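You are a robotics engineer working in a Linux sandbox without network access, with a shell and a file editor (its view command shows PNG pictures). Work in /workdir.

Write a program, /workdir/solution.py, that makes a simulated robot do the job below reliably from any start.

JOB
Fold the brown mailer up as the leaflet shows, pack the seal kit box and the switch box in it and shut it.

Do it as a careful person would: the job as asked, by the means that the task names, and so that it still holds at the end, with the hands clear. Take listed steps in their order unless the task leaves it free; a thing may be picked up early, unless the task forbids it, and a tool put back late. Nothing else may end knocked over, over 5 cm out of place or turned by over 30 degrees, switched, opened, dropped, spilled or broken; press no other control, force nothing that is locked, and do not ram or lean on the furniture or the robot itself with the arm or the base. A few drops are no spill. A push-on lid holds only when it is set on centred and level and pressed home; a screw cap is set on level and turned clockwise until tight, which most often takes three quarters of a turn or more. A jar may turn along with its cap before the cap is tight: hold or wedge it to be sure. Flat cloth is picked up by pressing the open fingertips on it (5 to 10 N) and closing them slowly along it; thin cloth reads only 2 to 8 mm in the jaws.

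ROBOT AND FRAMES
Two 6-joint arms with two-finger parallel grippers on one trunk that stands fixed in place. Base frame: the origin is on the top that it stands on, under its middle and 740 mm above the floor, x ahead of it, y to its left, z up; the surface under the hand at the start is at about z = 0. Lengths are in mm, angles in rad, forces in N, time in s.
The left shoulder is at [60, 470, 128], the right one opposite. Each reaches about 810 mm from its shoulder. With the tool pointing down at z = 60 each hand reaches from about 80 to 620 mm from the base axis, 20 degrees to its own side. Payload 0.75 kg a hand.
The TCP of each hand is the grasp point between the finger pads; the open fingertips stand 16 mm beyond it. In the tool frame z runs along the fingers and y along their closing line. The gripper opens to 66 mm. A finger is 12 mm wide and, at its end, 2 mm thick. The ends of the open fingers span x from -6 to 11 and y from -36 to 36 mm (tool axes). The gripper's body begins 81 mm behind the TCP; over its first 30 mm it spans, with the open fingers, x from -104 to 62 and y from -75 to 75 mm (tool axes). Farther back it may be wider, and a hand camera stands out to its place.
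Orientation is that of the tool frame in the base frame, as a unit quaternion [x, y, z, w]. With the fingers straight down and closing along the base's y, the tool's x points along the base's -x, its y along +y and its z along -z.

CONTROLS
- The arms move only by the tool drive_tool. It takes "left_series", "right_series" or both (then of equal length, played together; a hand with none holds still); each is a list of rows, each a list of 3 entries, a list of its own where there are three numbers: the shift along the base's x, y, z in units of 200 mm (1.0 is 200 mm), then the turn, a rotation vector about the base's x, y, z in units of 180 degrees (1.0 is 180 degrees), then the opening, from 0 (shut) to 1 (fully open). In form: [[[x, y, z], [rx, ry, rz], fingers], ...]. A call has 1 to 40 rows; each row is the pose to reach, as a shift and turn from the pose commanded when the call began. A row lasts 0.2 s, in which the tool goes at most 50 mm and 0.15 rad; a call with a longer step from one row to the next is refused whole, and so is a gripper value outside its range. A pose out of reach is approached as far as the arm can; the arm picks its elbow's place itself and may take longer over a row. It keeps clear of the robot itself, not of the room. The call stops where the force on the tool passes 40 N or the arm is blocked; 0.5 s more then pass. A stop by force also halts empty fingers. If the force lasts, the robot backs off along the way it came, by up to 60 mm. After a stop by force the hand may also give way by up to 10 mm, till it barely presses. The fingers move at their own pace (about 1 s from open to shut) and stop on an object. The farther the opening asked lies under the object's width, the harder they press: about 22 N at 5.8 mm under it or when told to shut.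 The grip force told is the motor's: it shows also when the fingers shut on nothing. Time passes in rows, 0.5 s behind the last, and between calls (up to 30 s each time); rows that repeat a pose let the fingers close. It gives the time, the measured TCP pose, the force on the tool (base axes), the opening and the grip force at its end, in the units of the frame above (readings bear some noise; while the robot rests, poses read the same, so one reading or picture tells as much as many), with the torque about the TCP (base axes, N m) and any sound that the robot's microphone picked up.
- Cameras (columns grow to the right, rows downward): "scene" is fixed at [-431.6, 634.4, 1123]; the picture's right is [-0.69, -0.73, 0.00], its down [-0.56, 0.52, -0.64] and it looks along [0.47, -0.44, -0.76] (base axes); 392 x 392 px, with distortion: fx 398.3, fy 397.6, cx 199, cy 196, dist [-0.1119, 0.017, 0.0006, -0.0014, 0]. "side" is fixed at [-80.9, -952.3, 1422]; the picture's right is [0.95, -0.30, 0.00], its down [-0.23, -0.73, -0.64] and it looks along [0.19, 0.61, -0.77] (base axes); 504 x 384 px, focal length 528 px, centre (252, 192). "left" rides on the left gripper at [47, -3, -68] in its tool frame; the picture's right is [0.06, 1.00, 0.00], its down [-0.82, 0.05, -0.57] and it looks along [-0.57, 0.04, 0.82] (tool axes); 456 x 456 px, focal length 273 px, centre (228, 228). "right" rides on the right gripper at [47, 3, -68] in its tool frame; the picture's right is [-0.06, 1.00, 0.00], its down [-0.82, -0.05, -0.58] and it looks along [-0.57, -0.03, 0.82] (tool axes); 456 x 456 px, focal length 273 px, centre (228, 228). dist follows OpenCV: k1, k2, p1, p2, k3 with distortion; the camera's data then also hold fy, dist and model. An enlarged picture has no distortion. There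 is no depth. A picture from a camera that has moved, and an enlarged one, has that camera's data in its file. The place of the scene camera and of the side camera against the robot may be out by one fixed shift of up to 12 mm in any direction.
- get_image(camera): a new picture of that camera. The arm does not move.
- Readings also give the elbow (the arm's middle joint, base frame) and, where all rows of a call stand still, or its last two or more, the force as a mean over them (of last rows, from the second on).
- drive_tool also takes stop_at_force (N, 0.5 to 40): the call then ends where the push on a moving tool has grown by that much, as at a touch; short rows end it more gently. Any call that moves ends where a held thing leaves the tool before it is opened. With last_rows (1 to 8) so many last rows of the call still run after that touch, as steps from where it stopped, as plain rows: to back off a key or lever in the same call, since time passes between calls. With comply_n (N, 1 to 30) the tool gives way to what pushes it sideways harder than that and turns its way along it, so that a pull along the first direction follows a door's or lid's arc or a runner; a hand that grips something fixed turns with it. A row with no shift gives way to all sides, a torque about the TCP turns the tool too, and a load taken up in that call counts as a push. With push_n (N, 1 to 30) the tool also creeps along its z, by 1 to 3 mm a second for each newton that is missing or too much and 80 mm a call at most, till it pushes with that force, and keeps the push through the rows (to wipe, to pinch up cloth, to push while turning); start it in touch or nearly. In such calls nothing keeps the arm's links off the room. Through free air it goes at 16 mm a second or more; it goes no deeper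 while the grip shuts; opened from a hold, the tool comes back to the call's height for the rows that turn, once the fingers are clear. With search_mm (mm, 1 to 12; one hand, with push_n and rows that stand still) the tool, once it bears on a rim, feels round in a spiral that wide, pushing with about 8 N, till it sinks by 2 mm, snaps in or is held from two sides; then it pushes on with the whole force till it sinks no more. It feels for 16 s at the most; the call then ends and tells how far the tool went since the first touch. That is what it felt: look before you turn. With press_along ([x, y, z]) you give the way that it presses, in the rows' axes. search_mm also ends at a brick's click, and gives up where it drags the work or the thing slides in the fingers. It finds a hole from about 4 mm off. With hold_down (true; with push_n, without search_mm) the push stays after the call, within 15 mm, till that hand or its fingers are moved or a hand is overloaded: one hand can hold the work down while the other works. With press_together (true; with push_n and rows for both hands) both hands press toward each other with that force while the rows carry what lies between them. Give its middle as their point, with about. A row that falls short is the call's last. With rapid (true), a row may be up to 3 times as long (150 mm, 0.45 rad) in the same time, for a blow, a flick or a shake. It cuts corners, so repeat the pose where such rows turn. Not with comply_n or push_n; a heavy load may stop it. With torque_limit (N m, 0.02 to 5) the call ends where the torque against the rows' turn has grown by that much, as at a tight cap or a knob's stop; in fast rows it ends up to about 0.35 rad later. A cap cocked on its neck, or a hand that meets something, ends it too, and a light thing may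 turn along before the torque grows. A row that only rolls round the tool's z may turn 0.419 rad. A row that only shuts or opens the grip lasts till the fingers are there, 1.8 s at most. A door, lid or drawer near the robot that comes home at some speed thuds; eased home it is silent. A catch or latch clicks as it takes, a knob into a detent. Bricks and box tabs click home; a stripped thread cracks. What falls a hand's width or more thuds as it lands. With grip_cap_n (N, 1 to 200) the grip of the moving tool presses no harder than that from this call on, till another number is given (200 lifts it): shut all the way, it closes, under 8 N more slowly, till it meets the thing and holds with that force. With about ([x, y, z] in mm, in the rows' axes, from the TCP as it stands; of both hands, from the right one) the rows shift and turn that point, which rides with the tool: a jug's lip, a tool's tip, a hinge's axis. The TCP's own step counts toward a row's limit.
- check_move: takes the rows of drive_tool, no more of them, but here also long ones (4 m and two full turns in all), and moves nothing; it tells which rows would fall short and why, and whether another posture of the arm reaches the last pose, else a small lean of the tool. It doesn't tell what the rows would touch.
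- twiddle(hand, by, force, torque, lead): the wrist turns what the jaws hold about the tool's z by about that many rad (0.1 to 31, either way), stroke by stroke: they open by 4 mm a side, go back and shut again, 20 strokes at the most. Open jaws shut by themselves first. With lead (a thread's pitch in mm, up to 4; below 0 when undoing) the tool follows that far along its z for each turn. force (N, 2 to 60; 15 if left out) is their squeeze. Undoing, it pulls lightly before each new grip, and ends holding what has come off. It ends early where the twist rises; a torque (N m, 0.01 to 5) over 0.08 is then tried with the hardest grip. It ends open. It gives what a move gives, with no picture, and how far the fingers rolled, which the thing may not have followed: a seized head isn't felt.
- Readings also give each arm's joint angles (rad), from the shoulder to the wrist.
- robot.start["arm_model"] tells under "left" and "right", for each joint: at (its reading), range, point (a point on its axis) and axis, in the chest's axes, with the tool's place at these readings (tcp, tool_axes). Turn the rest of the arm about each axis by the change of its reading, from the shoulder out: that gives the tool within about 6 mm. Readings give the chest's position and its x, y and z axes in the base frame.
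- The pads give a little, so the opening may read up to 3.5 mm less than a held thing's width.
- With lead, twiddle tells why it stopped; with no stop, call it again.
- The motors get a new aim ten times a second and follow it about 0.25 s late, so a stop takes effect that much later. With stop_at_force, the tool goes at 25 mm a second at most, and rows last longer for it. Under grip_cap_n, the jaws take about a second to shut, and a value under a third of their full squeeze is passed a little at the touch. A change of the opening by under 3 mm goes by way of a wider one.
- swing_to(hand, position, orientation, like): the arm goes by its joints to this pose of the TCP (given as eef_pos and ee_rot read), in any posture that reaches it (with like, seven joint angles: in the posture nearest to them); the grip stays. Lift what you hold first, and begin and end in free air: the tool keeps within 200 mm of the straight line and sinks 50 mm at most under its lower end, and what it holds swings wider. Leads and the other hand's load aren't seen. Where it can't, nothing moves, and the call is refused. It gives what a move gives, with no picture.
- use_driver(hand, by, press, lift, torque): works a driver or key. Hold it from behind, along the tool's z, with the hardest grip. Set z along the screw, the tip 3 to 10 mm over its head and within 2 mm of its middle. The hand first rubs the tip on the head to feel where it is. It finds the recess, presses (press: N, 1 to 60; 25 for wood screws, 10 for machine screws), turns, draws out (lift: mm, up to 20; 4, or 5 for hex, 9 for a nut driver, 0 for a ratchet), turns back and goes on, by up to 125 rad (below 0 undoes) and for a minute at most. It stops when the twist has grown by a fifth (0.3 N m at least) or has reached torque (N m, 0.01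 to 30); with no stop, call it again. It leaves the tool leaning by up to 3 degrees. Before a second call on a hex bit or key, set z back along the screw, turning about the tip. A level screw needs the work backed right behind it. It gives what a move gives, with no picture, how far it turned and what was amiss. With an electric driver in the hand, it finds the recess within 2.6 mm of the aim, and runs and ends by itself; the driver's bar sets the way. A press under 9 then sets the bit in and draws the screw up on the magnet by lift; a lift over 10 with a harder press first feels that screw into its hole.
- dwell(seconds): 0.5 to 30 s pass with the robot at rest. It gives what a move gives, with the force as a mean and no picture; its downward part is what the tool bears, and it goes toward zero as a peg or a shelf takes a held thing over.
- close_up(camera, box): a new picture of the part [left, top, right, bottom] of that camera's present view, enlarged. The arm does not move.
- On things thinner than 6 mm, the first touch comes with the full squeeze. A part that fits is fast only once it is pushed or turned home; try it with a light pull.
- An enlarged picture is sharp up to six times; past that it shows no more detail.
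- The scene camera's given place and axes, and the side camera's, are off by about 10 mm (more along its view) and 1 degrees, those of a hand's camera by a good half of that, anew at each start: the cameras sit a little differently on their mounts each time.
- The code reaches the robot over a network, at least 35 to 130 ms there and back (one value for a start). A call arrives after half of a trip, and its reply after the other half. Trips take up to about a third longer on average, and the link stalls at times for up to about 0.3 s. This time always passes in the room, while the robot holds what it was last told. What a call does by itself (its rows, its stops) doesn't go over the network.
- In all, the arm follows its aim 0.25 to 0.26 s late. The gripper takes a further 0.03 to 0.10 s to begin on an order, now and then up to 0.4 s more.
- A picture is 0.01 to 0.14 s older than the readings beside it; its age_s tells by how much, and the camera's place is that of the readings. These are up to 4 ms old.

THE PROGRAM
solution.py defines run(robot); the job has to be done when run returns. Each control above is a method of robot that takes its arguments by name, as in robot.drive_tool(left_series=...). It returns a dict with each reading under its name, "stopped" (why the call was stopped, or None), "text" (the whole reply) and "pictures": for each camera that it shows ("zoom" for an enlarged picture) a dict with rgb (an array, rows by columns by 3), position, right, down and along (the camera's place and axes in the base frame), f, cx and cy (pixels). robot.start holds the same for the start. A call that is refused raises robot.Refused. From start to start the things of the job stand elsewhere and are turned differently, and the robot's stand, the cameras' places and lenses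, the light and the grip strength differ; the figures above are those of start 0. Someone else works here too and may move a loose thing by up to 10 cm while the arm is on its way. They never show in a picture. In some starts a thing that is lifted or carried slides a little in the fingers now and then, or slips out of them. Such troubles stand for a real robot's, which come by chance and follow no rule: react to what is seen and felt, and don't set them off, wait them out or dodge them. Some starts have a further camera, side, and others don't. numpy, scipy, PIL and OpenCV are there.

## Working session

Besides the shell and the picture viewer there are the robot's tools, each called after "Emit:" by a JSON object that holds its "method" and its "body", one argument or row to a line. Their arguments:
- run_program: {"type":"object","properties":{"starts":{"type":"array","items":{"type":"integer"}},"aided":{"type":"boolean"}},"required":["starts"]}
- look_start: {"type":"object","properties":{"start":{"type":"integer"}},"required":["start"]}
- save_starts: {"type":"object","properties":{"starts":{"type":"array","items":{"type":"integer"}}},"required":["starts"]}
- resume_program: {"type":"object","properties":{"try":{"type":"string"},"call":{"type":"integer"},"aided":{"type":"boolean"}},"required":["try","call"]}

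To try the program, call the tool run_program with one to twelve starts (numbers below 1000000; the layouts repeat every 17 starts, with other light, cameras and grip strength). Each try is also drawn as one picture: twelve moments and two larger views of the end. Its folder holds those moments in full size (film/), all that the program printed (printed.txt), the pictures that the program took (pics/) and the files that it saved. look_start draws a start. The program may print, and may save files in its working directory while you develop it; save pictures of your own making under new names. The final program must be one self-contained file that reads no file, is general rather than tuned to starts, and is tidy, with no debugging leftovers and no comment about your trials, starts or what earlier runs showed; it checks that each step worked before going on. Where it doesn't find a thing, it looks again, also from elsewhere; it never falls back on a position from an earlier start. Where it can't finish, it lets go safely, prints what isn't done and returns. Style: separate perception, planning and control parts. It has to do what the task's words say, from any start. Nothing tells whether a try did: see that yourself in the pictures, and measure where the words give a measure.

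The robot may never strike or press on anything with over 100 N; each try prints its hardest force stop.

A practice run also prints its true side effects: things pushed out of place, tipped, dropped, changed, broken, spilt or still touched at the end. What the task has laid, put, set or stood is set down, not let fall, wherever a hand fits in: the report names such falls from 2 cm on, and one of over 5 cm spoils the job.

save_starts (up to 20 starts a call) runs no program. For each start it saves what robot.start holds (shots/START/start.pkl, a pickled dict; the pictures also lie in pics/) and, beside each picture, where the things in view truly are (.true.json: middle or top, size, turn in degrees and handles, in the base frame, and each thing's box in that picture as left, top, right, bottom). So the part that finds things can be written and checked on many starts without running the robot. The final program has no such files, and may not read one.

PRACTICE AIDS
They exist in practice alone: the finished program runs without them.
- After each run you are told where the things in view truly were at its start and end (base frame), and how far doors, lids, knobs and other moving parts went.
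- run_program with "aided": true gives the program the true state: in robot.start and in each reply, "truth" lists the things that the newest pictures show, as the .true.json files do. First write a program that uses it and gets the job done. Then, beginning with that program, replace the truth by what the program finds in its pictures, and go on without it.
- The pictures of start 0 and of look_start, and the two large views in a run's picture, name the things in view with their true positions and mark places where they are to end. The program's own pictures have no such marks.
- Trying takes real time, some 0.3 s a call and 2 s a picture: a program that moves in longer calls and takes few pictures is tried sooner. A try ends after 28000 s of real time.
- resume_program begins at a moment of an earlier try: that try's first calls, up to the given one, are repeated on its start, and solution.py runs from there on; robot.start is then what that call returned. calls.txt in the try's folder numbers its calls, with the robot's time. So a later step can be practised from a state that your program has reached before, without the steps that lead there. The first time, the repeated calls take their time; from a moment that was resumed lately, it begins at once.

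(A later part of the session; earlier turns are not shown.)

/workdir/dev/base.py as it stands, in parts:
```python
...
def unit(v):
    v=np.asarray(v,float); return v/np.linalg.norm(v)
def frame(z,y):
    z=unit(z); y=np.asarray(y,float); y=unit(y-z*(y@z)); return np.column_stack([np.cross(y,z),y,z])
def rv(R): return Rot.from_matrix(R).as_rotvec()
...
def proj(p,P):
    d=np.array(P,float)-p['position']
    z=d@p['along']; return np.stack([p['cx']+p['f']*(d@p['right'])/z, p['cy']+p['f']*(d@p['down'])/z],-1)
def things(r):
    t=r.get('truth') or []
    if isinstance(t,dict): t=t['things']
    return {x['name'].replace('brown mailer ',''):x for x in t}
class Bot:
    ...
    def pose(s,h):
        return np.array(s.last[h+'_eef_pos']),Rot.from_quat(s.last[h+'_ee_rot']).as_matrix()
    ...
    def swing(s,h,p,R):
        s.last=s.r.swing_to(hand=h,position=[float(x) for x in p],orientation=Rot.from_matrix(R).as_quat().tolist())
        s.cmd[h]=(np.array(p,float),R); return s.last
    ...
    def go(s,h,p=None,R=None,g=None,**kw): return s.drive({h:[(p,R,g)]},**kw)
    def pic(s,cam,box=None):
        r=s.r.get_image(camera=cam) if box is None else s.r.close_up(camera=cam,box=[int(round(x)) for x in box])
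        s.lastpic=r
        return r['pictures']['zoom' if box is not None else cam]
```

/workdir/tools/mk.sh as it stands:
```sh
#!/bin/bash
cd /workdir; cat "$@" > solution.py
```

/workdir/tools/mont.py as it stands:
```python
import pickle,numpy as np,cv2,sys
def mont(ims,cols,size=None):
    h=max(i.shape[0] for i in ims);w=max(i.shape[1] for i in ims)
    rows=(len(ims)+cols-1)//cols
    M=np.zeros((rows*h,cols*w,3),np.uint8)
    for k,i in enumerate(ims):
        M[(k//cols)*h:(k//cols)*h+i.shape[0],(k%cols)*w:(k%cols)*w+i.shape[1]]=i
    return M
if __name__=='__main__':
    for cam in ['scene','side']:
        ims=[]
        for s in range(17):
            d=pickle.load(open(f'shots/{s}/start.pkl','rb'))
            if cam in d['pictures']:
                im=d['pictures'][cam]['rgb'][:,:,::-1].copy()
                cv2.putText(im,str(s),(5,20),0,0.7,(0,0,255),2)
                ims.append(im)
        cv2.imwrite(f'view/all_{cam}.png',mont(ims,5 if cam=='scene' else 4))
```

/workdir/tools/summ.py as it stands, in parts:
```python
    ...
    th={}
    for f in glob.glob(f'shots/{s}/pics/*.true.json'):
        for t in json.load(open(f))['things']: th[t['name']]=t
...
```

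```bash
cd /workdir; cat runs/003*/printed.txt | grep -v -e chest -e elbow -e torque | head -90; ls runs/003*/pics
```

```text
time: 1.1
left_eef_pos: [383.6, 166.2, 258.8]
left_ee_rot: [0.0, 1.0, 0.001, -0.001]
left_wrist_force: [-4.1, 4.8, -3.3]
left_finger_gap: 65.7
left_grip_force: 0.0
left_joint angles: [0.754, 0.321, 0.0, 1.031, 0.0, 1.791, 0.752]
right_eef_pos: [388.3, -156.3, 205.7]
right_ee_rot: [0.0, 1.0, -0.003, -0.004]
right_wrist_force: [2.2, 2.7, 0.6]
right_finger_gap: 66.0
right_grip_force: 0.1
right_joint angles: [0.763, 0.342, 0.0, 1.182, 0.0, 1.63, 0.761]
left joints allow a turn about the tool's z of: [3.665, -2.269]
[384.5 164.9 256. ]
time: 2.7
left_eef_pos: [383.9, 165.7, 259.7]
left_ee_rot: [0.0, 1.0, 0.002, -0.001]
left_wrist_force: [-4.0, 3.5, -3.1]
left_mean force: [-4.27, 4.37, -3.55]
left_finger_gap: 65.7
left_grip_force: 0.1
left_joint angles: [0.754, 0.326, 0.0, 1.021, 0.0, 1.799, 0.752]
right_eef_pos: [387.2, -157.2, 259.0]
right_ee_rot: [-0.001, 1.0, -0.001, -0.001]
right_wrist_force: [-5.1, -4.8, -3.5]
right_mean force: [-5.06, -4.39, -3.53]
right_finger_gap: 66.0
right_grip_force: 0.0
right_joint angles: [0.763, 0.36, 0.0, 0.972, 0.002, 1.812, 0.761]
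right joints allow a turn about the tool's z of: [2.269, -3.665]
[ 388.2 -156.8  255.8]
time: 6.7
left_eef_pos: [253.7, 107.0, 248.4]
left_ee_rot: [0.499, 0.511, -0.498, 0.491]
left_wrist_force: [2.5, -3.2, -1.4]
left_finger_gap: 65.7
left_grip_force: 0.1
left_joint angles: [0.703, -0.154, 0.0, 2.372, -1.112, -1.009, 0.815]
right_eef_pos: [387.7, -157.0, 259.5]
right_ee_rot: [-0.001, 1.0, 0.0, 0.0]
right_wrist_force: [-4.8, -3.7, -2.6]
right_finger_gap: 66.0
right_grip_force: 0.1
right_joint angles: [0.763, 0.361, 0.0, 0.969, 0.002, 1.813, 0.761]
[[ 0.  -1.   0. ]
 [ 0.6  0.   0.8]
 [-0.8  0.   0.6]]
time: 12.6
left_eef_pos: [250.7, 111.6, 214.6]
left_ee_rot: [0.705, 0.71, 0.005, -0.005]
left_wrist_force: [-1.7, 3.6, -1.3]
left_finger_gap: 65.7
left_grip_force: 0.0
left_joint angles: [1.086, 0.166, 0.0, 1.403, -0.007, 1.585, -0.48]
right_eef_pos: [251.5, -168.1, 252.2]
right_ee_rot: [0.63, 0.632, 0.314, -0.326]
right_wrist_force: [2.6, 2.2, 1.6]
right_finger_gap: 66.0
right_grip_force: 0.1
right_joint angles: [0.625, -0.374, 0.0, 2.142, 0.937, 0.969, 1.796]
{'position': array([ 255.6, -195.8,  330. ]), 'right': array([ 1. , -0. , -0.1]), 'down': array([-0. , -0.9, -0.3]), 'along': array([-0.1,  0.3, -0.9]), 'f': 272.8, 'cx': 228.0, 'cy': 228.0, 'age_s': 0.089} 13.48306393623352
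Traceback (most recent call last):
  File "solution.py", line 81, in run
    B.pic('right',[max(u-100,0),max(v-100,0),u+100,v+100]); print(B.lastpic.keys(),time.time()-t0)
    ~~~~~^^^^^^^^^^^^^^^^^^^^^^^^^^^^^^^^^^^^^^^^^^^^^^^^^
  File "solution.py", line 61, in pic
    r=s.r.get_image(camera=cam) if box is None else s.r.close_up(camera=cam,box=[int(round(x)) for x in box])
                                                    ~~~~~~~~~~~~^^^^^^^^^^^^^^^^^^^^^^^^^^^^^^^^^^^^^^^^^^^^^
Refused: -100 is not a number from 0 to 456
000_left.json
000_left.png
000_right.json
000_right.png
000_scene.json
000_scene.png
000_side.json
000_side.png
008_right.json
008_right.png
```

```bash
cd /workdir; python3 - <<'E'
s=open('dev/base.py').read()
s=s.replace("""        r=s.r.get_image(camera=cam) if box is None else s.r.close_up(camera=cam,box=[int(round(x)) for x in box])""","""        if box is not None:
            H,W=s.r.start['pictures'][cam]['rgb'].shape[:2] if cam in s.r.start['pictures'] else {'scene':(392,392),'side':(384,504)}.get(cam,(456,456))
            box=[np.clip(box[0],0,W-10),np.clip(box[1],0,H-10),np.clip(box[2],10,W),np.clip(box[3],10,H)]
        r=s.r.get_image(camera=cam) if box is None else s.r.close_up(camera=cam,box=[int(round(x)) for x in box])""")
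open('dev/base.py','w').write(s)
E
cat > dev/e1.py <<'E'
def run(robot):
    B=Bot(robot)
    a=np.radians(35)
    B.swing('right',[250,-170,200],frame([0,np.cos(a),-np.sin(a)],[-1,0,0]))
    for k,(zl,yl,g) in enumerate([([0,0,-1],[1,0,0],1),([0,0,-1],[1,0,0],0),([0,0,-1],[0,1,0],0),([0,0,-1],[-1,0,0],0)]):
        B.swing('left',[250,60,170],frame(zl,yl))
        B.go('left',g=g,hold=5)
        p=B.pic('right')
        u,v=proj(p,B.pose('left')[0]+[0,0,40])
        B.pic('right',[u-75,v-75,u+75,v+75])
        u,v=proj(p,B.pose('left')[0]+[0,0,0])
        B.pic('right',[u-38,v-38,u+38,v+38])
        print(B.pose('left')[0],B.last['left_finger_gap'],p['position'])
    B.pic('left')
E
tools/mk.sh dev/base.py dev/e1.py
cat > tools/show.py <<'E'
import sys,glob,cv2,os; sys.path.insert(0,'/workdir/tools')
from mont import mont
# usage: show.py run cols scale [pattern|indices]
run=sorted(glob.glob(f'/workdir/runs/{int(sys.argv[1]):03d}_*'))[0]
cols=int(sys.argv[2]); sc=float(sys.argv[3])
fs=sorted(f for f in glob.glob(run+'/pics/*.png') if not os.path.basename(f).startswith('000'))
if len(sys.argv)>4:
    a=sys.argv[4]
    if a[0].isalpha(): fs=[f for f in fs if any(x in os.path.basename(f) for x in a.split(','))]
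    else: fs=eval('fs['+a+']')
if len(sys.argv)>5: fs=eval('fs['+sys.argv[5]+']')
ims=[]
for f in fs:
    im=cv2.resize(cv2.imread(f),None,fx=sc,fy=sc,interpolation=cv2.INTER_AREA)
    cv2.putText(im,os.path.basename(f)[:-4],(3,14),0,0.45,(0,0,255),1); ims.append(im)
print(len(ims)); cv2.imwrite('/workdir/view/a.png',mont(ims,cols))
E
```

```text
(no output)
```

Emit:
{"method": "run_program", "body": {
  "starts": [4]
}}

```text
start 4: the program ran to its end; ended at 19 s after 22 calls; force stops 0; side effects: none; picture: runs/004_start4/film.png
truly, at the start (base frame, mm): brown mailer middle [162.0, 155.0, 2.0], turned -86.0 degrees; seal kit box middle [463.0, -213.0, 10.0], turned 146.0 degrees; brown mailer inside top [166.0, 155.0, 3.0], turned -86.0 degrees; switch box middle [209.0, -170.0, 11.0], turned -57.0 degrees; brown mailer lid middle [351.0, 169.0, 2.0], turned to -0.0 degrees (shut 90.0, open 0.0); brown mailer tuck flap middle [441.0, 176.0, 2.0], turned to -0.0 degrees (shut 90.0, open 0.0); brown mailer right lid wing middle [360.0, 57.0, 2.0], turned to 0.0 degrees (shut 90.0, open 0.0); mailer leaflet middle [592.0, 127.0, 133.0], turned -91.0 degrees; brown mailer left lid wing middle [343.0, 281.0, 2.0], turned to 0.0 degrees (shut 90.0, open 0.0); brown mailer back wall middle [257.0, 162.0, 2.0], turned to -0.0 degrees (shut 90.0, open 0.0); brown mailer right back ear middle [265.0, 40.0, 2.0], turned to 0.0 degrees (shut 90.0, open 0.0); brown mailer left back ear middle [247.0, 284.0, 2.0], turned to 0.0 degrees (shut 90.0, open 0.0); brown mailer right inner wall middle [177.0, -51.0, 2.0], turned to 0.0 degrees (shut 90.0, open 0.0); brown mailer right wall top middle [175.0, -15.0, 2.0], turned to 0.0 degrees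 (shut 90.0, open 0.0); brown mailer right outer wall middle [172.0, 23.0, 2.0], turned to 0.0 degrees (shut 90.0, open 0.0); brown mailer left outer wall middle [152.0, 287.0, 2.0], turned to 0.0 degrees (shut 90.0, open 0.0)
truly, at the end (base frame, mm): brown mailer middle [162.0, 155.0, 2.0], turned -86.0 degrees; seal kit box middle [463.0, -213.0, 10.0], turned 146.0 degrees; brown mailer inside top [166.0, 155.0, 3.0], turned -86.0 degrees; switch box middle [209.0, -170.0, 11.0], turned -57.0 degrees; brown mailer right back ear middle [265.0, 40.0, 2.0], turned to 0.0 degrees (shut 90.0, open 0.0); brown mailer right outer wall middle [172.0, 23.0, 2.0], turned to 0.0 degrees (shut 90.0, open 0.0); brown mailer back wall middle [257.0, 162.0, 2.0], turned to -0.0 degrees (shut 90.0, open 0.0); brown mailer right wall top middle [175.0, -15.0, 2.0], turned to 0.0 degrees (shut 90.0, open 0.0); brown mailer right lid wing middle [360.0, 57.0, 2.0], turned to 0.0 degrees (shut 90.0, open 0.0); brown mailer right inner wall middle [177.0, -51.0, 2.0], turned to 0.0 degrees (shut 90.0, open 0.0); brown mailer lid middle [351.0, 169.0, 2.0], turned to -0.0 degrees (shut 90.0, open 0.0); brown mailer right front ear middle [77.0, 25.0, 2.0], turned to -0.0 degrees (shut 90.0, open 0.0); brown mailer front wall middle [67.0, 148.0, 2.0], turned to 0.0 degrees (shut 90.0, open 0.0); brown mailer left back ear middle [247.0, 284.0, 2.0], turned to 0.0 degrees (shut 90.0, open 0.0); brown mailer tuck flap middle [441.0, 176.0, 2.0], turned to -0.0 degrees (shut 90.0, open 0.0); brown mailer left lid wing middle [343.0, 281.0, 2.0], turned to 0.0 degrees (shut 90.0, open 0.0)
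truly, parts that move: brown mailer lid turns from 90 (shut) to 0 (open) degrees: -0 at the start, -0 to -0 on the way, -0 at the end; brown mailer tuck flap turns from 90 (shut) to 0 (open) degrees: -0 at the start, -0 to -0 on the way, -0 at the end; brown mailer right lid wing turns from 90 (shut) to 0 (open) degrees: 0 at the start, 0 to 0 on the way, 0 at the end; brown mailer left lid wing turns from 90 (shut) to 0 (open) degrees: 0 at the start, 0 to 0 on the way, 0 at the end; brown mailer back wall turns from 90 (shut) to 0 (open) degrees: -0 at the start, -0 to -0 on the way, -0 at the end; brown mailer right back ear turns from 90 (shut) to 0 (open) degrees: 0 at the start, 0 to 0 on the way, 0 at the end; brown mailer left back ear turns from 90 (shut) to 0 (open) degrees: 0 at the start, 0 to 0 on the way, 0 at the end; brown mailer right inner wall turns from 90 (shut) to 0 (open) degrees: 0 at the start, 0 to 0 on the way, 0 at the end
[250.2  60.6 167.7] 65.7 [ 248.3 -252.3  194.1]
[250.3  61.  166.3] 0.1 [ 248.  -252.7  193.9]
[249.6  60.5 165.6] 0.1 [ 247.8 -252.8  194.1]
[249.6  60.6 165.1] 0.1 [ 247.7 -253.   194.2]
```

```bash
cd /workdir; python3 tools/show.py 4 3 1
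```

```text
13
```

View /workdir/view/a.png

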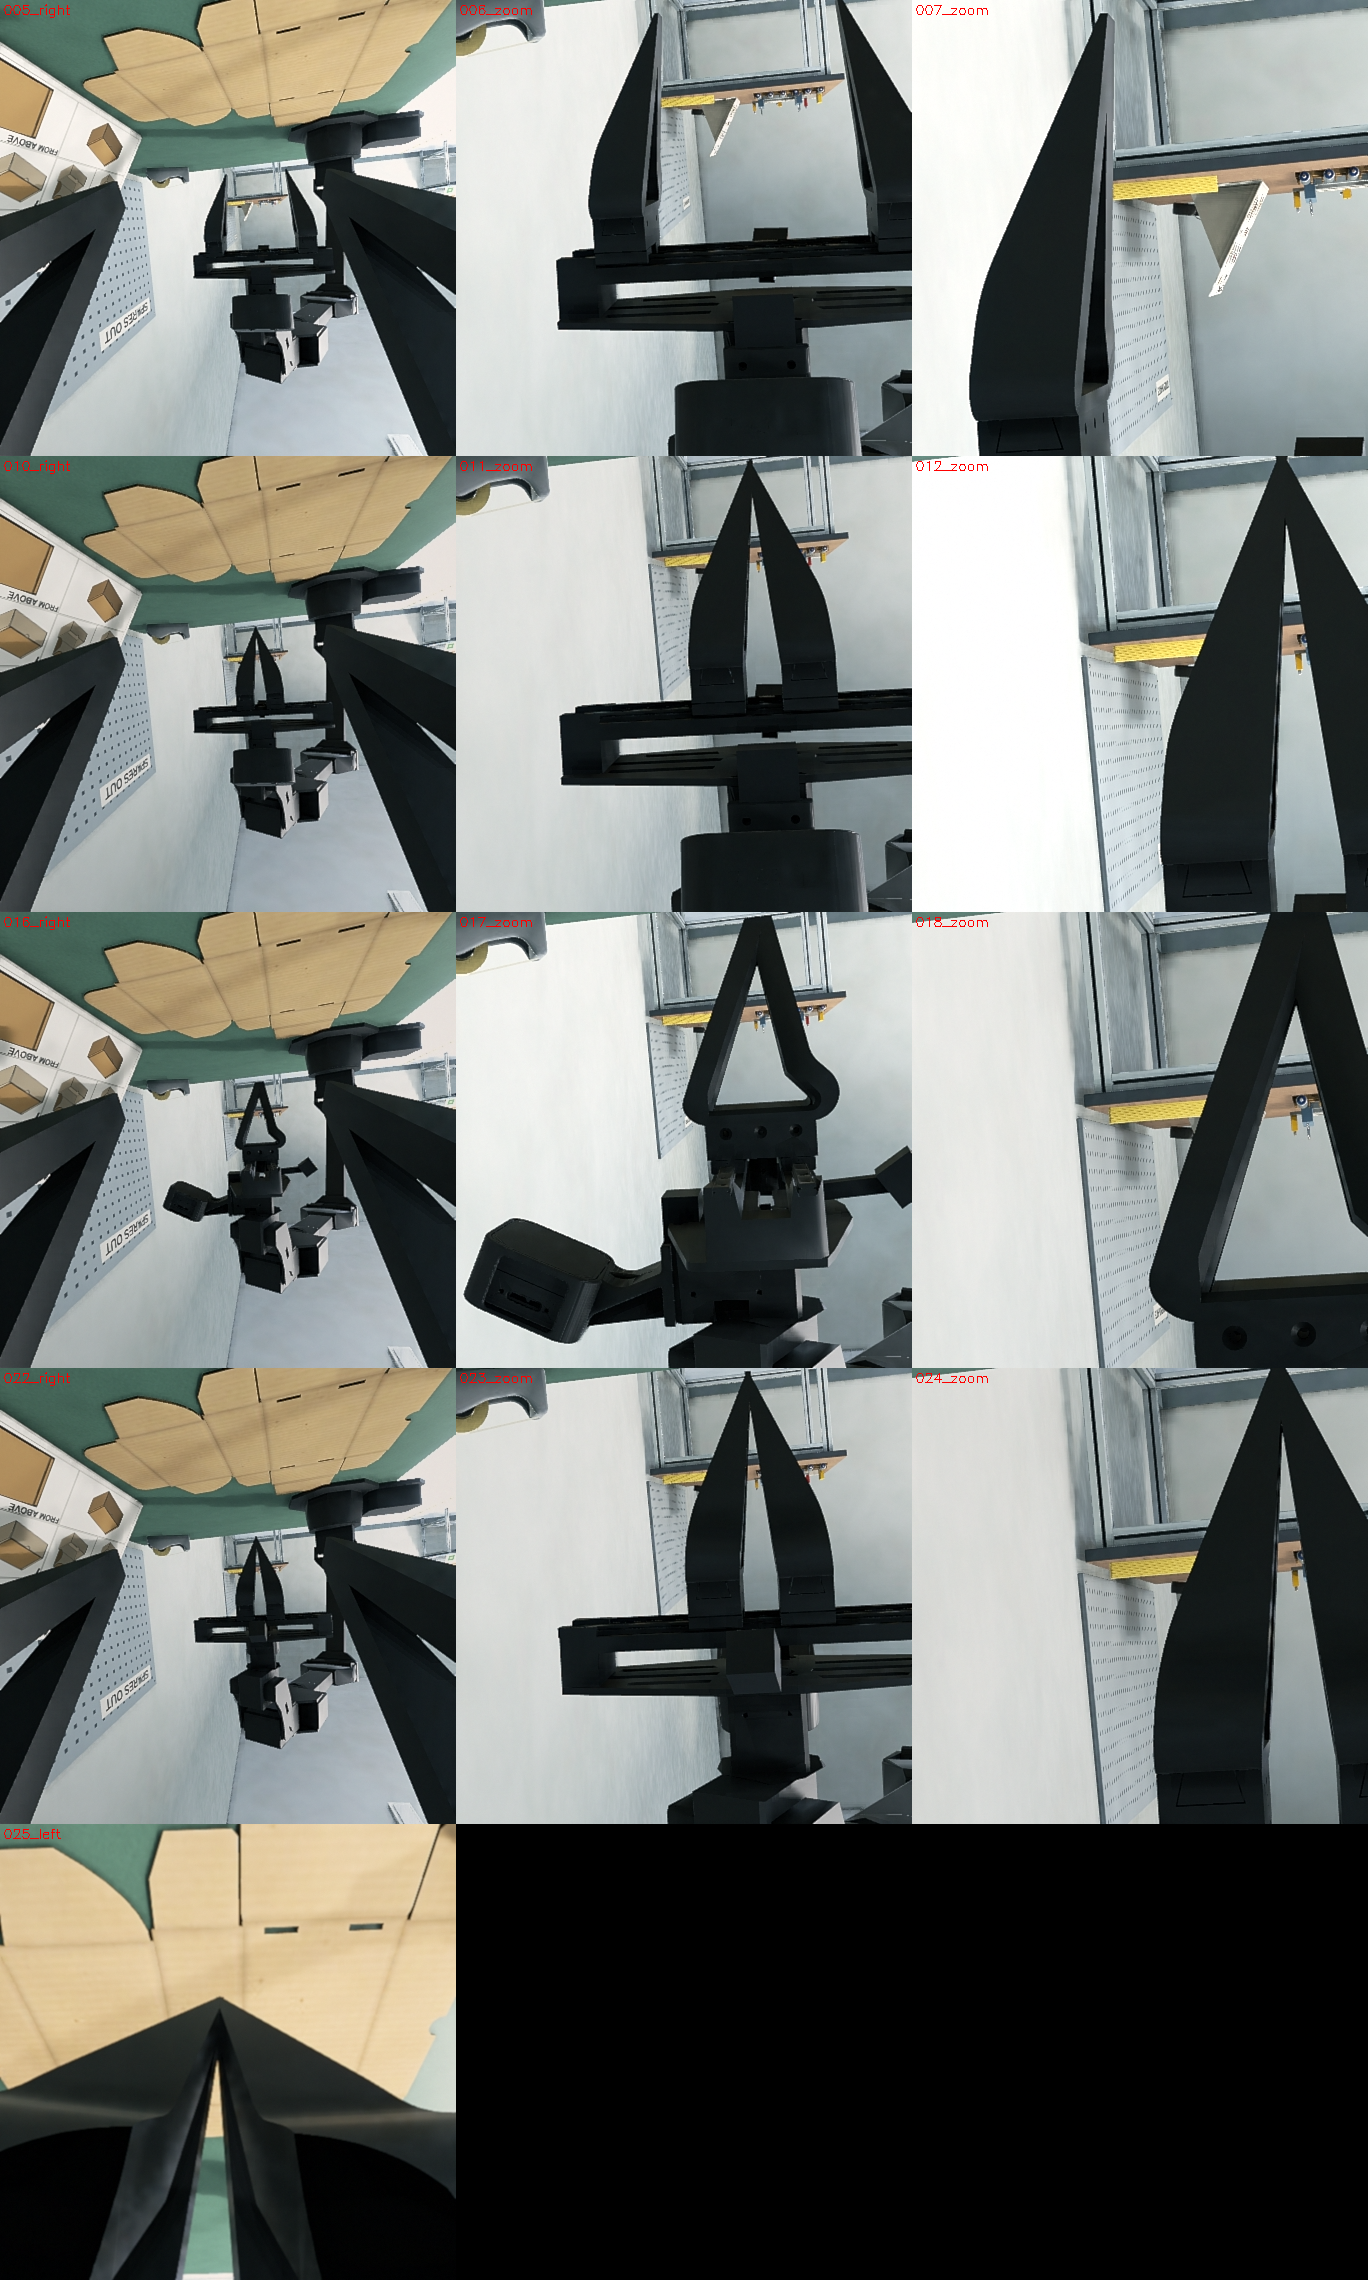

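```bash
cd /workdir; cat > dev/kin.py <<'E'
SIDE={'left':-1.0,'right':1.0}
def rotx(a): c,s=np.cos(a),np.sin(a); return np.array([[1,0,0],[0,c,-s],[0,s,c]])
def roty(a): c,s=np.cos(a),np.sin(a); return np.array([[c,0,s],[0,1,0],[-s,0,c]])
def rotz(a): c,s=np.cos(a),np.sin(a); return np.array([[c,-s,0],[s,c,0],[0,0,1]])
QLO=np.array([-3.054,-1.815,0.035,-3.054,-1.8326,-3.054]); QHI=np.array([3.054,1.2217,3.1067,3.054,2.199,3.054])
LT=199.7
def q6(q): return np.array(q)[[0,1,3,4,5,6]]
def fk_all(h,q):
    s=SIDE[h]; S=np.array([60,-470*s,128.])
    R1=rotz(s*q[0]); R2=R1@roty(q[1]); E=S+R2@[59.55,0,300]
    R3=R2@roty(q[2]); W=E+R3@[0,0,300]; R4=R3@rotz(s*q[3]); R5=R4@roty(q[4]); R6=R5@rotz(s*q[5])
    P=W+R6@[0,0,LT]
    axes=[np.array([0,0,s]),R1[:,1],R1[:,1],s*R3[:,2],R4[:,1],s*R5[:,2]]
    return P,R6,[S,S,E,W,W,W],axes
def fk(h,q): return fk_all(h,q)[:2]
def ik(h,P,R,flip=False):
    s=SIDE[h]; S=np.array([60,-470*s,128.]); W=np.asarray(P,float)-R[:,2]*LT-S
    az=np.arctan2(W[1],W[0]); r=np.hypot(W[0],W[1]); d=np.hypot(r,W[2]); a=np.hypot(59.55,300); b=300; off=np.arctan2(59.55,300)
    c=(d*d-a*a-b*b)/(2*a*b)
    if abs(c)>1: return None
    e=np.arccos(c); th=np.arctan2(r,W[2])-np.arctan2(b*np.sin(e),a+b*np.cos(e))
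    q1,q2=th-off,e+off
    M=(rotz(az)@roty(q1+q2)).T@R
    q4=np.arccos(np.clip(M[2,2],-1,1)); q3=np.arctan2(M[1,2],M[0,2]); q5=np.arctan2(M[2,1],-M[2,0])
    if flip: q4=-q4; q3=q3-np.pi*np.sign(q3); q5=q5-np.pi*np.sign(q5)
    return np.array([s*az,q1,q2,s*q3,q4,s*q5])
def margin(q): return -1 if q is None else float(min((q-QLO).min(),(QHI-q).min()))
E
cat > tools/t1.py <<'E'
exec(open('dev/base.py').read()); exec(open('dev/kin.py').read())
np.set_printoptions(precision=3)
for h,q,p,r in [('left',[0.703, -0.154, 0.0, 2.372, -1.112, -1.009, 0.815],[253.7, 107.0, 248.4],[0.499, 0.511, -0.498, 0.491]),('right',[0.625, -0.374, 0.0, 2.142, 0.937, 0.969, 1.796],[251.5, -168.1, 252.2],[0.63, 0.632, 0.314, -0.326]),('left',[1.086, 0.166, 0.0, 1.403, -0.007, 1.585, -0.48],[250.7, 111.6, 214.6],[0.705, 0.71, 0.005, -0.005])]:
    P,R=fk(h,q6(q)); print(P-p, rv(R@Rot.from_quat(r).as_matrix().T), ik(h,P,R), ik(h,P,R,True))
E
python3 tools/t1.py
cat > dev/e2.py <<'E'
def run(robot):
    B=Bot(robot); T=things(robot.start)
    c=np.array(T['brown mailer']['centre']); a=np.radians(T['brown mailer']['yaw']+90); u=np.array([np.cos(a),np.sin(a),0]); v=np.cross([0,0,1],u)
    rng=np.random.default_rng(int(c[0]))
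    park={'left':[250,600,300],'right':[250,-600,300]}; D=frame([0,0,-1],[0,1,0])
    for h in park: B.swing(h,park[h],D)
    data=[]
    def rec(cam,p): data.append(dict(cam=cam,pic=p,last={k:x for k,x in B.lastpic.items() if k not in('pictures','text')}))
    for cam in ('scene','side'):
        p=B.pic(cam); rec(cam,p)
        for du,dv in [(80,0),(0,130),(0,-130),(200,0)]:
            x,y=proj(p,c+u*du+v*dv); w=p['f']*(330 if du==80 else 150)/np.linalg.norm(p['position']-c)
            rec(cam+'zoom',B.pic(cam,[x-w,y-w,x+w,y+w]))
    for h in ('left','right'):
        n=0; first=True
        while n<22:
            P=np.array([rng.uniform(130,340),c[1]+rng.uniform(-220,180),rng.uniform(70,220)])
            t=np.radians(rng.uniform(0,55)); az=rng.uniform(-np.pi,np.pi)
            z=np.array([np.sin(t)*np.cos(az),np.sin(t)*np.sin(az),-np.cos(t)])
            R=frame(z,[0,1,0])@rotz(rng.uniform(-np.pi,np.pi))
            q=ik(h,P,R)
            if margin(q)<0.15 or q[2]<0.6 or q[4]<0.4 or abs(q[3])>1.6: continue
            W=P-200*z
            if W[0]>370 or np.hypot(W[0],W[1])<220 or W[0]<110: continue
            cp=P+R@[47,0,-68]; al=R@[-.57,0,.82]; al=unit(al+R@[.3,0,0.2])
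            if al[2]>-0.6: continue
            hit=cp-al*cp[2]/al[2]-c
            if not(-40<hit@u<200 and abs(hit@v)<130): continue
            try: B.last=robot.swing_to(hand=h,position=P.tolist(),orientation=Rot.from_matrix(R).as_quat().tolist(),like=[q[0],q[1],0,*q[2:]])
            except robot.Refused as e: print('ref',e); continue
            B.cmd[h]=(P,R); robot.dwell(seconds=0.7)
            rec(h,B.pic(h)); data[-1]['cmd']=(P,R); n+=1
        B.swing(h,park[h],D)
    pickle.dump(dict(data=data,T=T,start=robot.start),open('calib.pkl','wb'))
E
tools/mk.sh dev/base.py dev/kin.py dev/e2.py
```

```text
[-0.114  0.329 -0.136] [ 0.001 -0.001  0.001] [ 0.703 -0.154  2.372  2.03   1.009 -2.327] [ 0.703 -0.154  2.372 -1.112 -1.009  0.815]
[-0.049 -0.206  0.291] [ 0.001 -0.    -0.   ] [ 0.625 -0.374  2.142  0.937  0.969  1.796] [ 0.625 -0.374  2.142 -2.205 -0.969 -1.346]
[-0.338 -0.01   0.295] [ 0.    -0.    -0.002] [ 1.086  0.166  1.403 -0.007  1.585 -0.48 ] [ 1.086  0.166  1.403  3.135 -1.585  2.662]
```

Emit:
{"method": "run_program", "body": {
  "starts": [4,8,11],
  "aided": true
}}

```text
start 4: the program ran to its end; ended at 190 s after 146 calls; force stops 0; side effects: none; picture: runs/005_start4/film.png
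truly, at the start (base frame, mm): brown mailer middle [162.0, 155.0, 2.0], turned -86.0 degrees; seal kit box middle [463.0, -213.0, 10.0], turned 146.0 degrees; brown mailer inside top [166.0, 155.0, 3.0], turned -86.0 degrees; switch box middle [209.0, -170.0, 11.0], turned -57.0 degrees; brown mailer lid middle [351.0, 169.0, 2.0], turned to -0.0 degrees (shut 90.0, open 0.0); brown mailer tuck flap middle [441.0, 176.0, 2.0], turned to -0.0 degrees (shut 90.0, open 0.0); brown mailer right lid wing middle [360.0, 57.0, 2.0], turned to 0.0 degrees (shut 90.0, open 0.0); mailer leaflet middle [592.0, 127.0, 133.0], turned -91.0 degrees; brown mailer left lid wing middle [343.0, 281.0, 2.0], turned to 0.0 degrees (shut 90.0, open 0.0); brown mailer back wall middle [257.0, 162.0, 2.0], turned to -0.0 degrees (shut 90.0, open 0.0); brown mailer right back ear middle [265.0, 40.0, 2.0], turned to 0.0 degrees (shut 90.0, open 0.0); brown mailer left back ear middle [247.0, 284.0, 2.0], turned to 0.0 degrees (shut 90.0, open 0.0); brown mailer right inner wall middle [177.0, -51.0, 2.0], turned to 0.0 degrees (shut 90.0, open 0.0); brown mailer right wall top middle [175.0, -15.0, 2.0], turned to 0.0 degrees (shut 90.0, open 0.0); brown mailer right outer wall middle [172.0, 23.0, 2.0], turned to 0.0 degrees (shut 90.0, open 0.0); brown mailer left outer wall middle [152.0, 287.0, 2.0], turned to 0.0 degrees (shut 90.0, open 0.0)
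truly, at the end (base frame, mm): brown mailer middle [162.0, 155.0, 2.0], turned -86.0 degrees; seal kit box middle [463.0, -213.0, 10.0], turned 146.0 degrees; brown mailer inside top [166.0, 155.0, 3.0], turned -86.0 degrees; switch box middle [209.0, -170.0, 11.0], turned -57.0 degrees; brown mailer left inner wall middle [146.0, 361.0, 2.0], turned to 0.0 degrees (shut 90.0, open 0.0); brown mailer left wall top middle [149.0, 324.0, 2.0], turned to 0.0 degrees (shut 90.0, open 0.0); brown mailer left back ear middle [247.0, 284.0, 2.0], turned to 0.0 degrees (shut 90.0, open 0.0); brown mailer left outer wall middle [152.0, 287.0, 2.0], turned to 0.0 degrees (shut 90.0, open 0.0); brown mailer left lid wing middle [343.0, 281.0, 2.0], turned to 0.0 degrees (shut 90.0, open 0.0); tape dispenser middle [580.0, 725.0, 36.0], turned -25.0 degrees; stapler arm middle [581.0, -425.0, 41.0], turned to -0.0 degrees (shut 0.0, open 9.0)
truly, parts that move: brown mailer lid turns from 90 (shut) to 0 (open) degrees: -0 at the start, -0 to -0 on the way, -0 at the end; brown mailer tuck flap turns from 90 (shut) to 0 (open) degrees: -0 at the start, -0 to -0 on the way, -0 at the end; brown mailer right lid wing turns from 90 (shut) to 0 (open) degrees: 0 at the start, 0 to 0 on the way, 0 at the end; brown mailer left lid wing turns from 90 (shut) to 0 (open) degrees: 0 at the start, 0 to 0 on the way, 0 at the end; brown mailer back wall turns from 90 (shut) to 0 (open) degrees: -0 at the start, -0 to -0 on the way, -0 at the end; brown mailer right back ear turns from 90 (shut) to 0 (open) degrees: 0 at the start, 0 to 0 on the way, 0 at the end; brown mailer left back ear turns from 90 (shut) to 0 (open) degrees: 0 at the start, 0 to 0 on the way, 0 at the end; brown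 mailer right inner wall turns from 90 (shut) to 0 (open) degrees: 0 at the start, 0 to 0 on the way, 0 at the end

start 8: the program ran to its end; ended at 176 s after 146 calls; force stops 0; side effects: none; picture: runs/005_start8/film.png
truly, at the start (base frame, mm): brown mailer middle [133.0, 65.0, 2.0], turned -83.0 degrees; seal kit box middle [520.0, -277.0, 10.0], turned 65.0 degrees; brown mailer inside top [137.0, 65.0, 3.0], turned -83.0 degrees; switch box middle [172.0, -226.0, 11.0], turned 140.0 degrees; brown mailer lid middle [321.0, 88.0, 2.0], turned to 0.0 degrees (shut 90.0, open 0.0); brown mailer tuck flap middle [410.0, 99.0, 2.0], turned to -0.0 degrees (shut 90.0, open 0.0); brown mailer right lid wing middle [335.0, -24.0, 2.0], turned to 0.0 degrees (shut 90.0, open 0.0); mailer leaflet middle [556.0, 91.0, 133.0], turned -102.0 degrees; brown mailer back wall middle [228.0, 76.0, 2.0], turned to -0.0 degrees (shut 90.0, open 0.0); brown mailer left lid wing middle [308.0, 199.0, 2.0], turned to 0.0 degrees (shut 90.0, open 0.0); brown mailer right back ear middle [241.0, -46.0, 2.0], turned to 0.0 degrees (shut 90.0, open 0.0); brown mailer left back ear middle [211.0, 198.0, 2.0], turned to 0.0 degrees (shut 90.0, open 0.0); stapler arm middle [581.0, -475.0, 41.0], turned to -0.0 degrees (shut 0.0, open 9.0); brown mailer right outer wall middle [149.0, -67.0, 2.0], turned to 0.0 degrees (shut 90.0, open 0.0); brown mailer right wall top middle [153.0, -104.0, 2.0], turned to 0.0 degrees (shut 90.0, open 0.0); brown mailer left outer wall middle [117.0, 196.0, 2.0], turned to 0.0 degrees (shut 90.0, open 0.0)
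truly, at the end (base frame, mm): brown mailer middle [133.0, 65.0, 2.0], turned -83.0 degrees; seal kit box middle [520.0, -277.0, 10.0], turned 65.0 degrees; brown mailer inside top [137.0, 65.0, 3.0], turned -83.0 degrees; switch box middle [172.0, -226.0, 11.0], turned 140.0 degrees; stapler arm middle [581.0, -475.0, 41.0], turned to -0.0 degrees (shut 0.0, open 9.0); tape dispenser middle [580.0, 675.0, 36.0], turned -25.0 degrees
truly, parts that move: brown mailer lid turns from 90 (shut) to 0 (open) degrees: 0 at the start, 0 to 0 on the way, 0 at the end; brown mailer tuck flap turns from 90 (shut) to 0 (open) degrees: -0 at the start, -0 to -0 on the way, -0 at the end; brown mailer right lid wing turns from 90 (shut) to 0 (open) degrees: 0 at the start, 0 to 0 on the way, 0 at the end; brown mailer back wall turns from 90 (shut) to 0 (open) degrees: -0 at the start, -0 to -0 on the way, -0 at the end; brown mailer left lid wing turns from 90 (shut) to 0 (open) degrees: 0 at the start, 0 to 0 on the way, 0 at the end; brown mailer right back ear turns from 90 (shut) to 0 (open) degrees: 0 at the start, 0 to 0 on the way, 0 at the end; brown mailer left back ear turns from 90 (shut) to 0 (open) degrees: 0 at the start, 0 to 0 on the way, 0 at the end; stapler arm turns from 0 (shut) to 9 (open) degrees: -0 at the start, -0 to -0 on the way, -0 at the end

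start 11: the program ran to its end; ended at 185 s after 146 calls; force stops 0; side effects: none; picture: runs/005_start11/film.png
truly, at the start (base frame, mm): brown mailer middle [149.0, 117.0, 2.0], turned -73.0 degrees; seal kit box middle [509.0, -143.0, 10.0], turned 15.0 degrees; brown mailer inside top [153.0, 118.0, 3.0], turned -73.0 degrees; switch box middle [363.0, -149.0, 11.0], turned 144.0 degrees; brown mailer lid middle [330.0, 173.0, 2.0], turned to -0.0 degrees (shut 90.0, open 0.0); brown mailer back wall middle [240.0, 146.0, 2.0], turned to -0.0 degrees (shut 90.0, open 0.0); brown mailer tuck flap middle [416.0, 200.0, 2.0], turned to -0.0 degrees (shut 90.0, open 0.0); brown mailer left lid wing middle [297.0, 281.0, 2.0], turned to 0.0 degrees (shut 90.0, open 0.0); brown mailer right lid wing middle [364.0, 66.0, 2.0], turned to 0.0 degrees (shut 90.0, open 0.0); brown mailer left back ear middle [202.0, 262.0, 2.0], turned to 0.0 degrees (shut 90.0, open 0.0); brown mailer right back ear middle [275.0, 28.0, 2.0], turned to 0.0 degrees (shut 90.0, open 0.0); mailer leaflet middle [542.0, 269.0, 133.0], turned -80.0 degrees; brown mailer left outer wall middle [110.0, 244.0, 2.0], turned to 0.0 degrees (shut 90.0, open 0.0); brown mailer right outer wall middle [188.0, -9.0, 2.0], turned to 0.0 degrees (shut 90.0, open 0.0); brown mailer left wall top middle [98.0, 279.0, 2.0], turned to 0.0 degrees (shut 90.0, open 0.0); brown mailer right wall top middle [200.0, -45.0, 2.0], turned to 0.0 degrees (shut 90.0, open 0.0)
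truly, at the end (base frame, mm): brown mailer middle [149.0, 117.0, 2.0], turned -73.0 degrees; seal kit box middle [509.0, -143.0, 10.0], turned 15.0 degrees; brown mailer inside top [153.0, 118.0, 3.0], turned -73.0 degrees; switch box middle [363.0, -149.0, 11.0], turned 144.0 degrees; brown mailer left lid wing middle [297.0, 281.0, 2.0], turned to 0.0 degrees (shut 90.0, open 0.0); brown mailer left inner wall middle [88.0, 314.0, 2.0], turned to 0.0 degrees (shut 90.0, open 0.0)
truly, parts that move: brown mailer lid turns from 90 (shut) to 0 (open) degrees: -0 at the start, -0 to -0 on the way, -0 at the end; brown mailer back wall turns from 90 (shut) to 0 (open) degrees: -0 at the start, -0 to -0 on the way, -0 at the end; brown mailer tuck flap turns from 90 (shut) to 0 (open) degrees: -0 at the start, -0 to -0 on the way, -0 at the end; brown mailer left lid wing turns from 90 (shut) to 0 (open) degrees: 0 at the start, 0 to 0 on the way, 0 at the end; brown mailer right lid wing turns from 90 (shut) to 0 (open) degrees: 0 at the start, 0 to 0 on the way, 0 at the end; brown mailer left back ear turns from 90 (shut) to 0 (open) degrees: 0 at the start, 0 to 0 on the way, 0 at the end; brown mailer right back ear turns from 90 (shut) to 0 (open) degrees: 0 at the start, 0 to 0 on the way, 0 at the end; brown mailer left outer wall turns from 90 (shut) to 0 (open) degrees: 0 at the start, 0 to 0 on the way, 0 at the end
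```

```bash
cd /workdir; ls runs runs/005*; 
```

```text
runs:
002_start4
003_start4
004_start4
005_start11
005_start4
005_start8

runs/005_start11:
calib.pkl
calls.txt
film
film.png
pics
printed.txt
solution.py

runs/005_start4:
calib.pkl
calls.txt
film
film.png
pics
printed.txt
solution.py

runs/005_start8:
calib.pkl
calls.txt
film
film.png
pics
printed.txt
solution.py
```

```bash
cd /workdir; cat > tools/lib.py <<'E'
exec(open('/workdir/dev/base.py').read()); exec(open('/workdir/dev/kin.py').read())
import sys,glob,os; sys.path.insert(0,'/workdir/tools')
from mont import mont
def true_pose(T):
    c=np.array(T['brown mailer']['centre'][:2],float)
    A=[];Bb=[]
    ref={'brown mailer':(0,0),'back wall':(95.5,0),'lid':(189.6,0),'tuck flap':(279.7,0),'left outer wall':(0,132.4),'right outer wall':(0,-132.4),'left wall top':(0,169.9),'right wall top':(0,-169.9),'left inner wall':(0,206.5),'right inner wall':(0,-206.5),'left lid wing':(189.6,112.5),'right lid wing':(189.6,-112.5),'left back ear':(94.5,122.3),'right back ear':(94.5,-122.3),'front wall':(-95.5,0)}
    for k,x in ref.items():
        if k in T: A.append(x);Bb.append(T[k]['centre'][:2])
    A=np.array(A);Bb=np.array(Bb,float); a=A-A.mean(0); b=Bb-Bb.mean(0)
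    th=np.arctan2((a[:,0]*b[:,1]-a[:,1]*b[:,0]).sum(),(a*b).sum()); R=rotz(th)
    t=Bb.mean(0)-R[:2,:2]@A.mean(0)
    return np.array([t[0],t[1],0]),R
def rectify(p,c,R,z=3,ppm=2,ur=(-150,330),vr=(-270,270)):
    us=np.arange(ur[1],ur[0],-1/ppm); vs=np.arange(vr[1],vr[0],-1/ppm)
    U,V=np.meshgrid(us,vs,indexing='ij'); P=c+U[...,None]*R[:,0]+V[...,None]*R[:,1]+z*R[:,2]
    m=proj(p,P).astype(np.float32)
    return cv2.remap(np.ascontiguousarray(p['rgb'][:,:,::-1]),m[...,0]-0.5,m[...,1]-0.5,cv2.INTER_CUBIC)
E
cat > tools/t2.py <<'E'
exec(open('tools/lib.py').read())
import collections
acc=collections.defaultdict(list)
for s in range(17):
    T={}
    for f in glob.glob(f'shots/{s}/pics/*.true.json'):
        for t in json.load(open(f))['things']: T[t['name'].replace('brown mailer ','')]=t
    c,R=true_pose(T)
    for k,t in T.items():
        if 'pivot' in t and 'stap' not in k:
            acc[k].append(np.r_[R.T@(t['pivot']-c),R.T@(t['centre']-c),R.T@(t.get('handles',[t['centre']])[0]-c)])
for k in sorted(acc): print(k,len(acc[k]),np.mean(acc[k],0))
D=pickle.load(open('runs/005_start4/calib.pkl','rb')); c,R=true_pose(D['T'])
for d in D['data'][:10]: print(d['cam'],d['pic']['f'])
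cv2.imwrite('view/a.png',rectify(D['data'][6]['pic'],c,R))
E
python3 tools/t2.py
```

```text
back wall 17 [61.5 -0.2  2.  95.7 -0.1  2.  95.7 -0.1  2. ]
front wall 1 [-61.4  -0.6   2.  -94.7  -0.2   2.  -94.7  -0.2   2. ]
left back ear 17 [ 96.2  94.9   2.   94.1 122.6   2.   90.3 144.4   2. ]
left front ear 2 [-96.4  94.6   2.  -94.1 122.6   2.  -90.1 144.5   2. ]
left inner wall 6 [  0.  173.2   2.   -0.1 206.7   2.   -0.  232.4   2. ]
left lid wing 16 [187.9  87.    2.  190.  112.4   2.  202.3 138.    2. ]
left outer wall 15 [  0.   98.2   2.    0.  132.6   2.    0.  132.6   2. ]
left wall top 11 [  0.  166.2   2.   -0.  169.7   2.   -0.  169.7   2. ]
lid 17 [129.5  -0.    2.  189.4   0.1   2.  189.4   0.1   2. ]
right back ear 17 [  96.3  -94.9    2.    94.1 -122.6    2.    90.3 -144.4    2. ]
right front ear 2 [ -96.3  -94.8    2.   -94.3 -122.9    2.   -90.3 -144.3    2. ]
right inner wall 9 [   0.1 -173.2    2.    -0.1 -206.6    2.     0.  -232.5    2. ]
right lid wing 17 [ 187.8  -87.     2.   190.  -112.5    2.   202.3 -138.     2. ]
right outer wall 13 [   0.1  -98.4    2.    -0.1 -132.4    2.    -0.1 -132.4    2. ]
right wall top 12 [  -0.  -166.4    2.     0.  -169.9    2.     0.  -169.9    2. ]
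tuck flap 16 [249.    0.1   2.  279.7   0.    2.  302.2  -0.2   2. ]
scene 328.7
scenezoom 598.8
scenezoom 1348.7
scenezoom 1338.7
scenezoom 1348.7
side 527.5
sidezoom 813.5
sidezoom 1792.6
sidezoom 1792.6
sidezoom 1792.6
```

View /workdir/view/a.png

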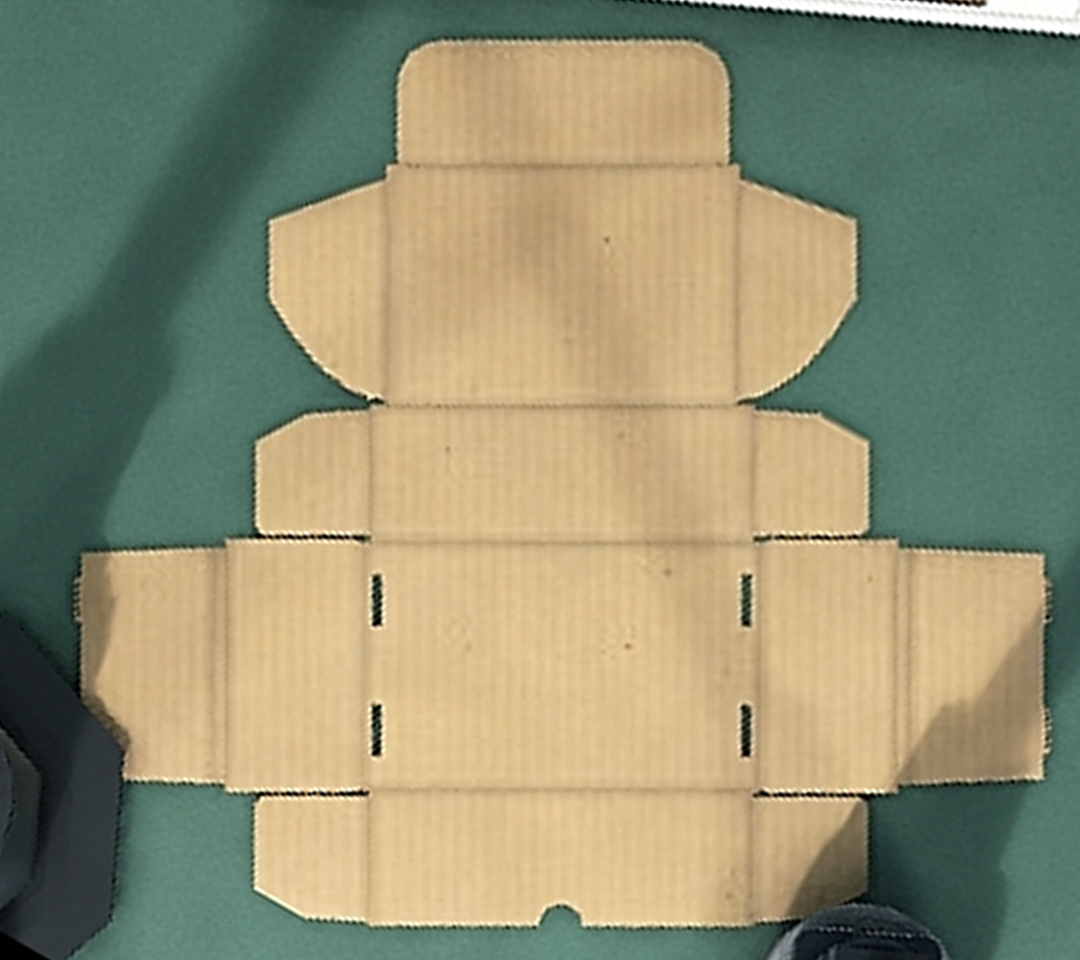

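```bash
cd /workdir; cat > dev/blank.py <<'E'
def _sym(half): return half+[(u,-v) for u,v in half[::-1]]
WING=[(132.5,87),(133,91),(138,103),(146,114.5),(157,126),(170,137),(184,145.4),(222,145.4),(242.5,87)]
EAR=[(65,95),(65,149),(67,152),(112,152),(126,128),(127,95)]
HALF=([(310,0),(310,64),(308,72),(301,79.5),(292,82.3),(249,82.3),(249,87)]+WING[::-1]+[(129.5,87),(129.5,95)]+EAR[::-1]+[(61.5,95),(61.5,166.3),(57.5,166.3),(57,239),(44,239),(43,242),(23,242),(22,239),(-22,239),(-23,242),(-43,242),(-44,239),(-57,239),(-57.5,166.3),(-61.5,166.3),(-61.5,95)]+[(-u,v) for u,v in EAR]+[(-129,95),(-129,10),(-122,7),(-119,0)])
OUT=np.array(_sym(HALF),float)
SLOTS=[np.array([(a*19.5,b*89),(a*45.5,b*89),(a*45.5,b*94.5),(a*19.5,b*94.5)]) for a in(1,-1) for b in (1,-1)]
E
cat > tools/t3.py <<'E'
exec(open('tools/lib.py').read()); exec(open('dev/blank.py').read())
ims=[]
for s,idx in [(4,[11,14,35]),(8,[12,33,40]),(11,[15,34,45])]:
    D=pickle.load(open(f'runs/005_start{s}/calib.pkl','rb')); c,R=true_pose(D['T'])
    for i in idx:
        p=D['data'][i]['pic']; im=np.ascontiguousarray(p['rgb'][:,:,::-1])
        P=c+np.c_[OUT,np.full(len(OUT),3)]@R.T
        ok=(P-p['position'])@p['along']>10
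        x=proj(p,P)
        for k in range(len(x)):
            if ok[k] and ok[k-1]: cv2.line(im,tuple(x[k].astype(int)),tuple(x[k-1].astype(int)),(0,0,255),1)
        ims.append(im)
cv2.imwrite('view/a.png',mont(ims,3))
E
python3 tools/t3.py
```

```text
(no output)
```

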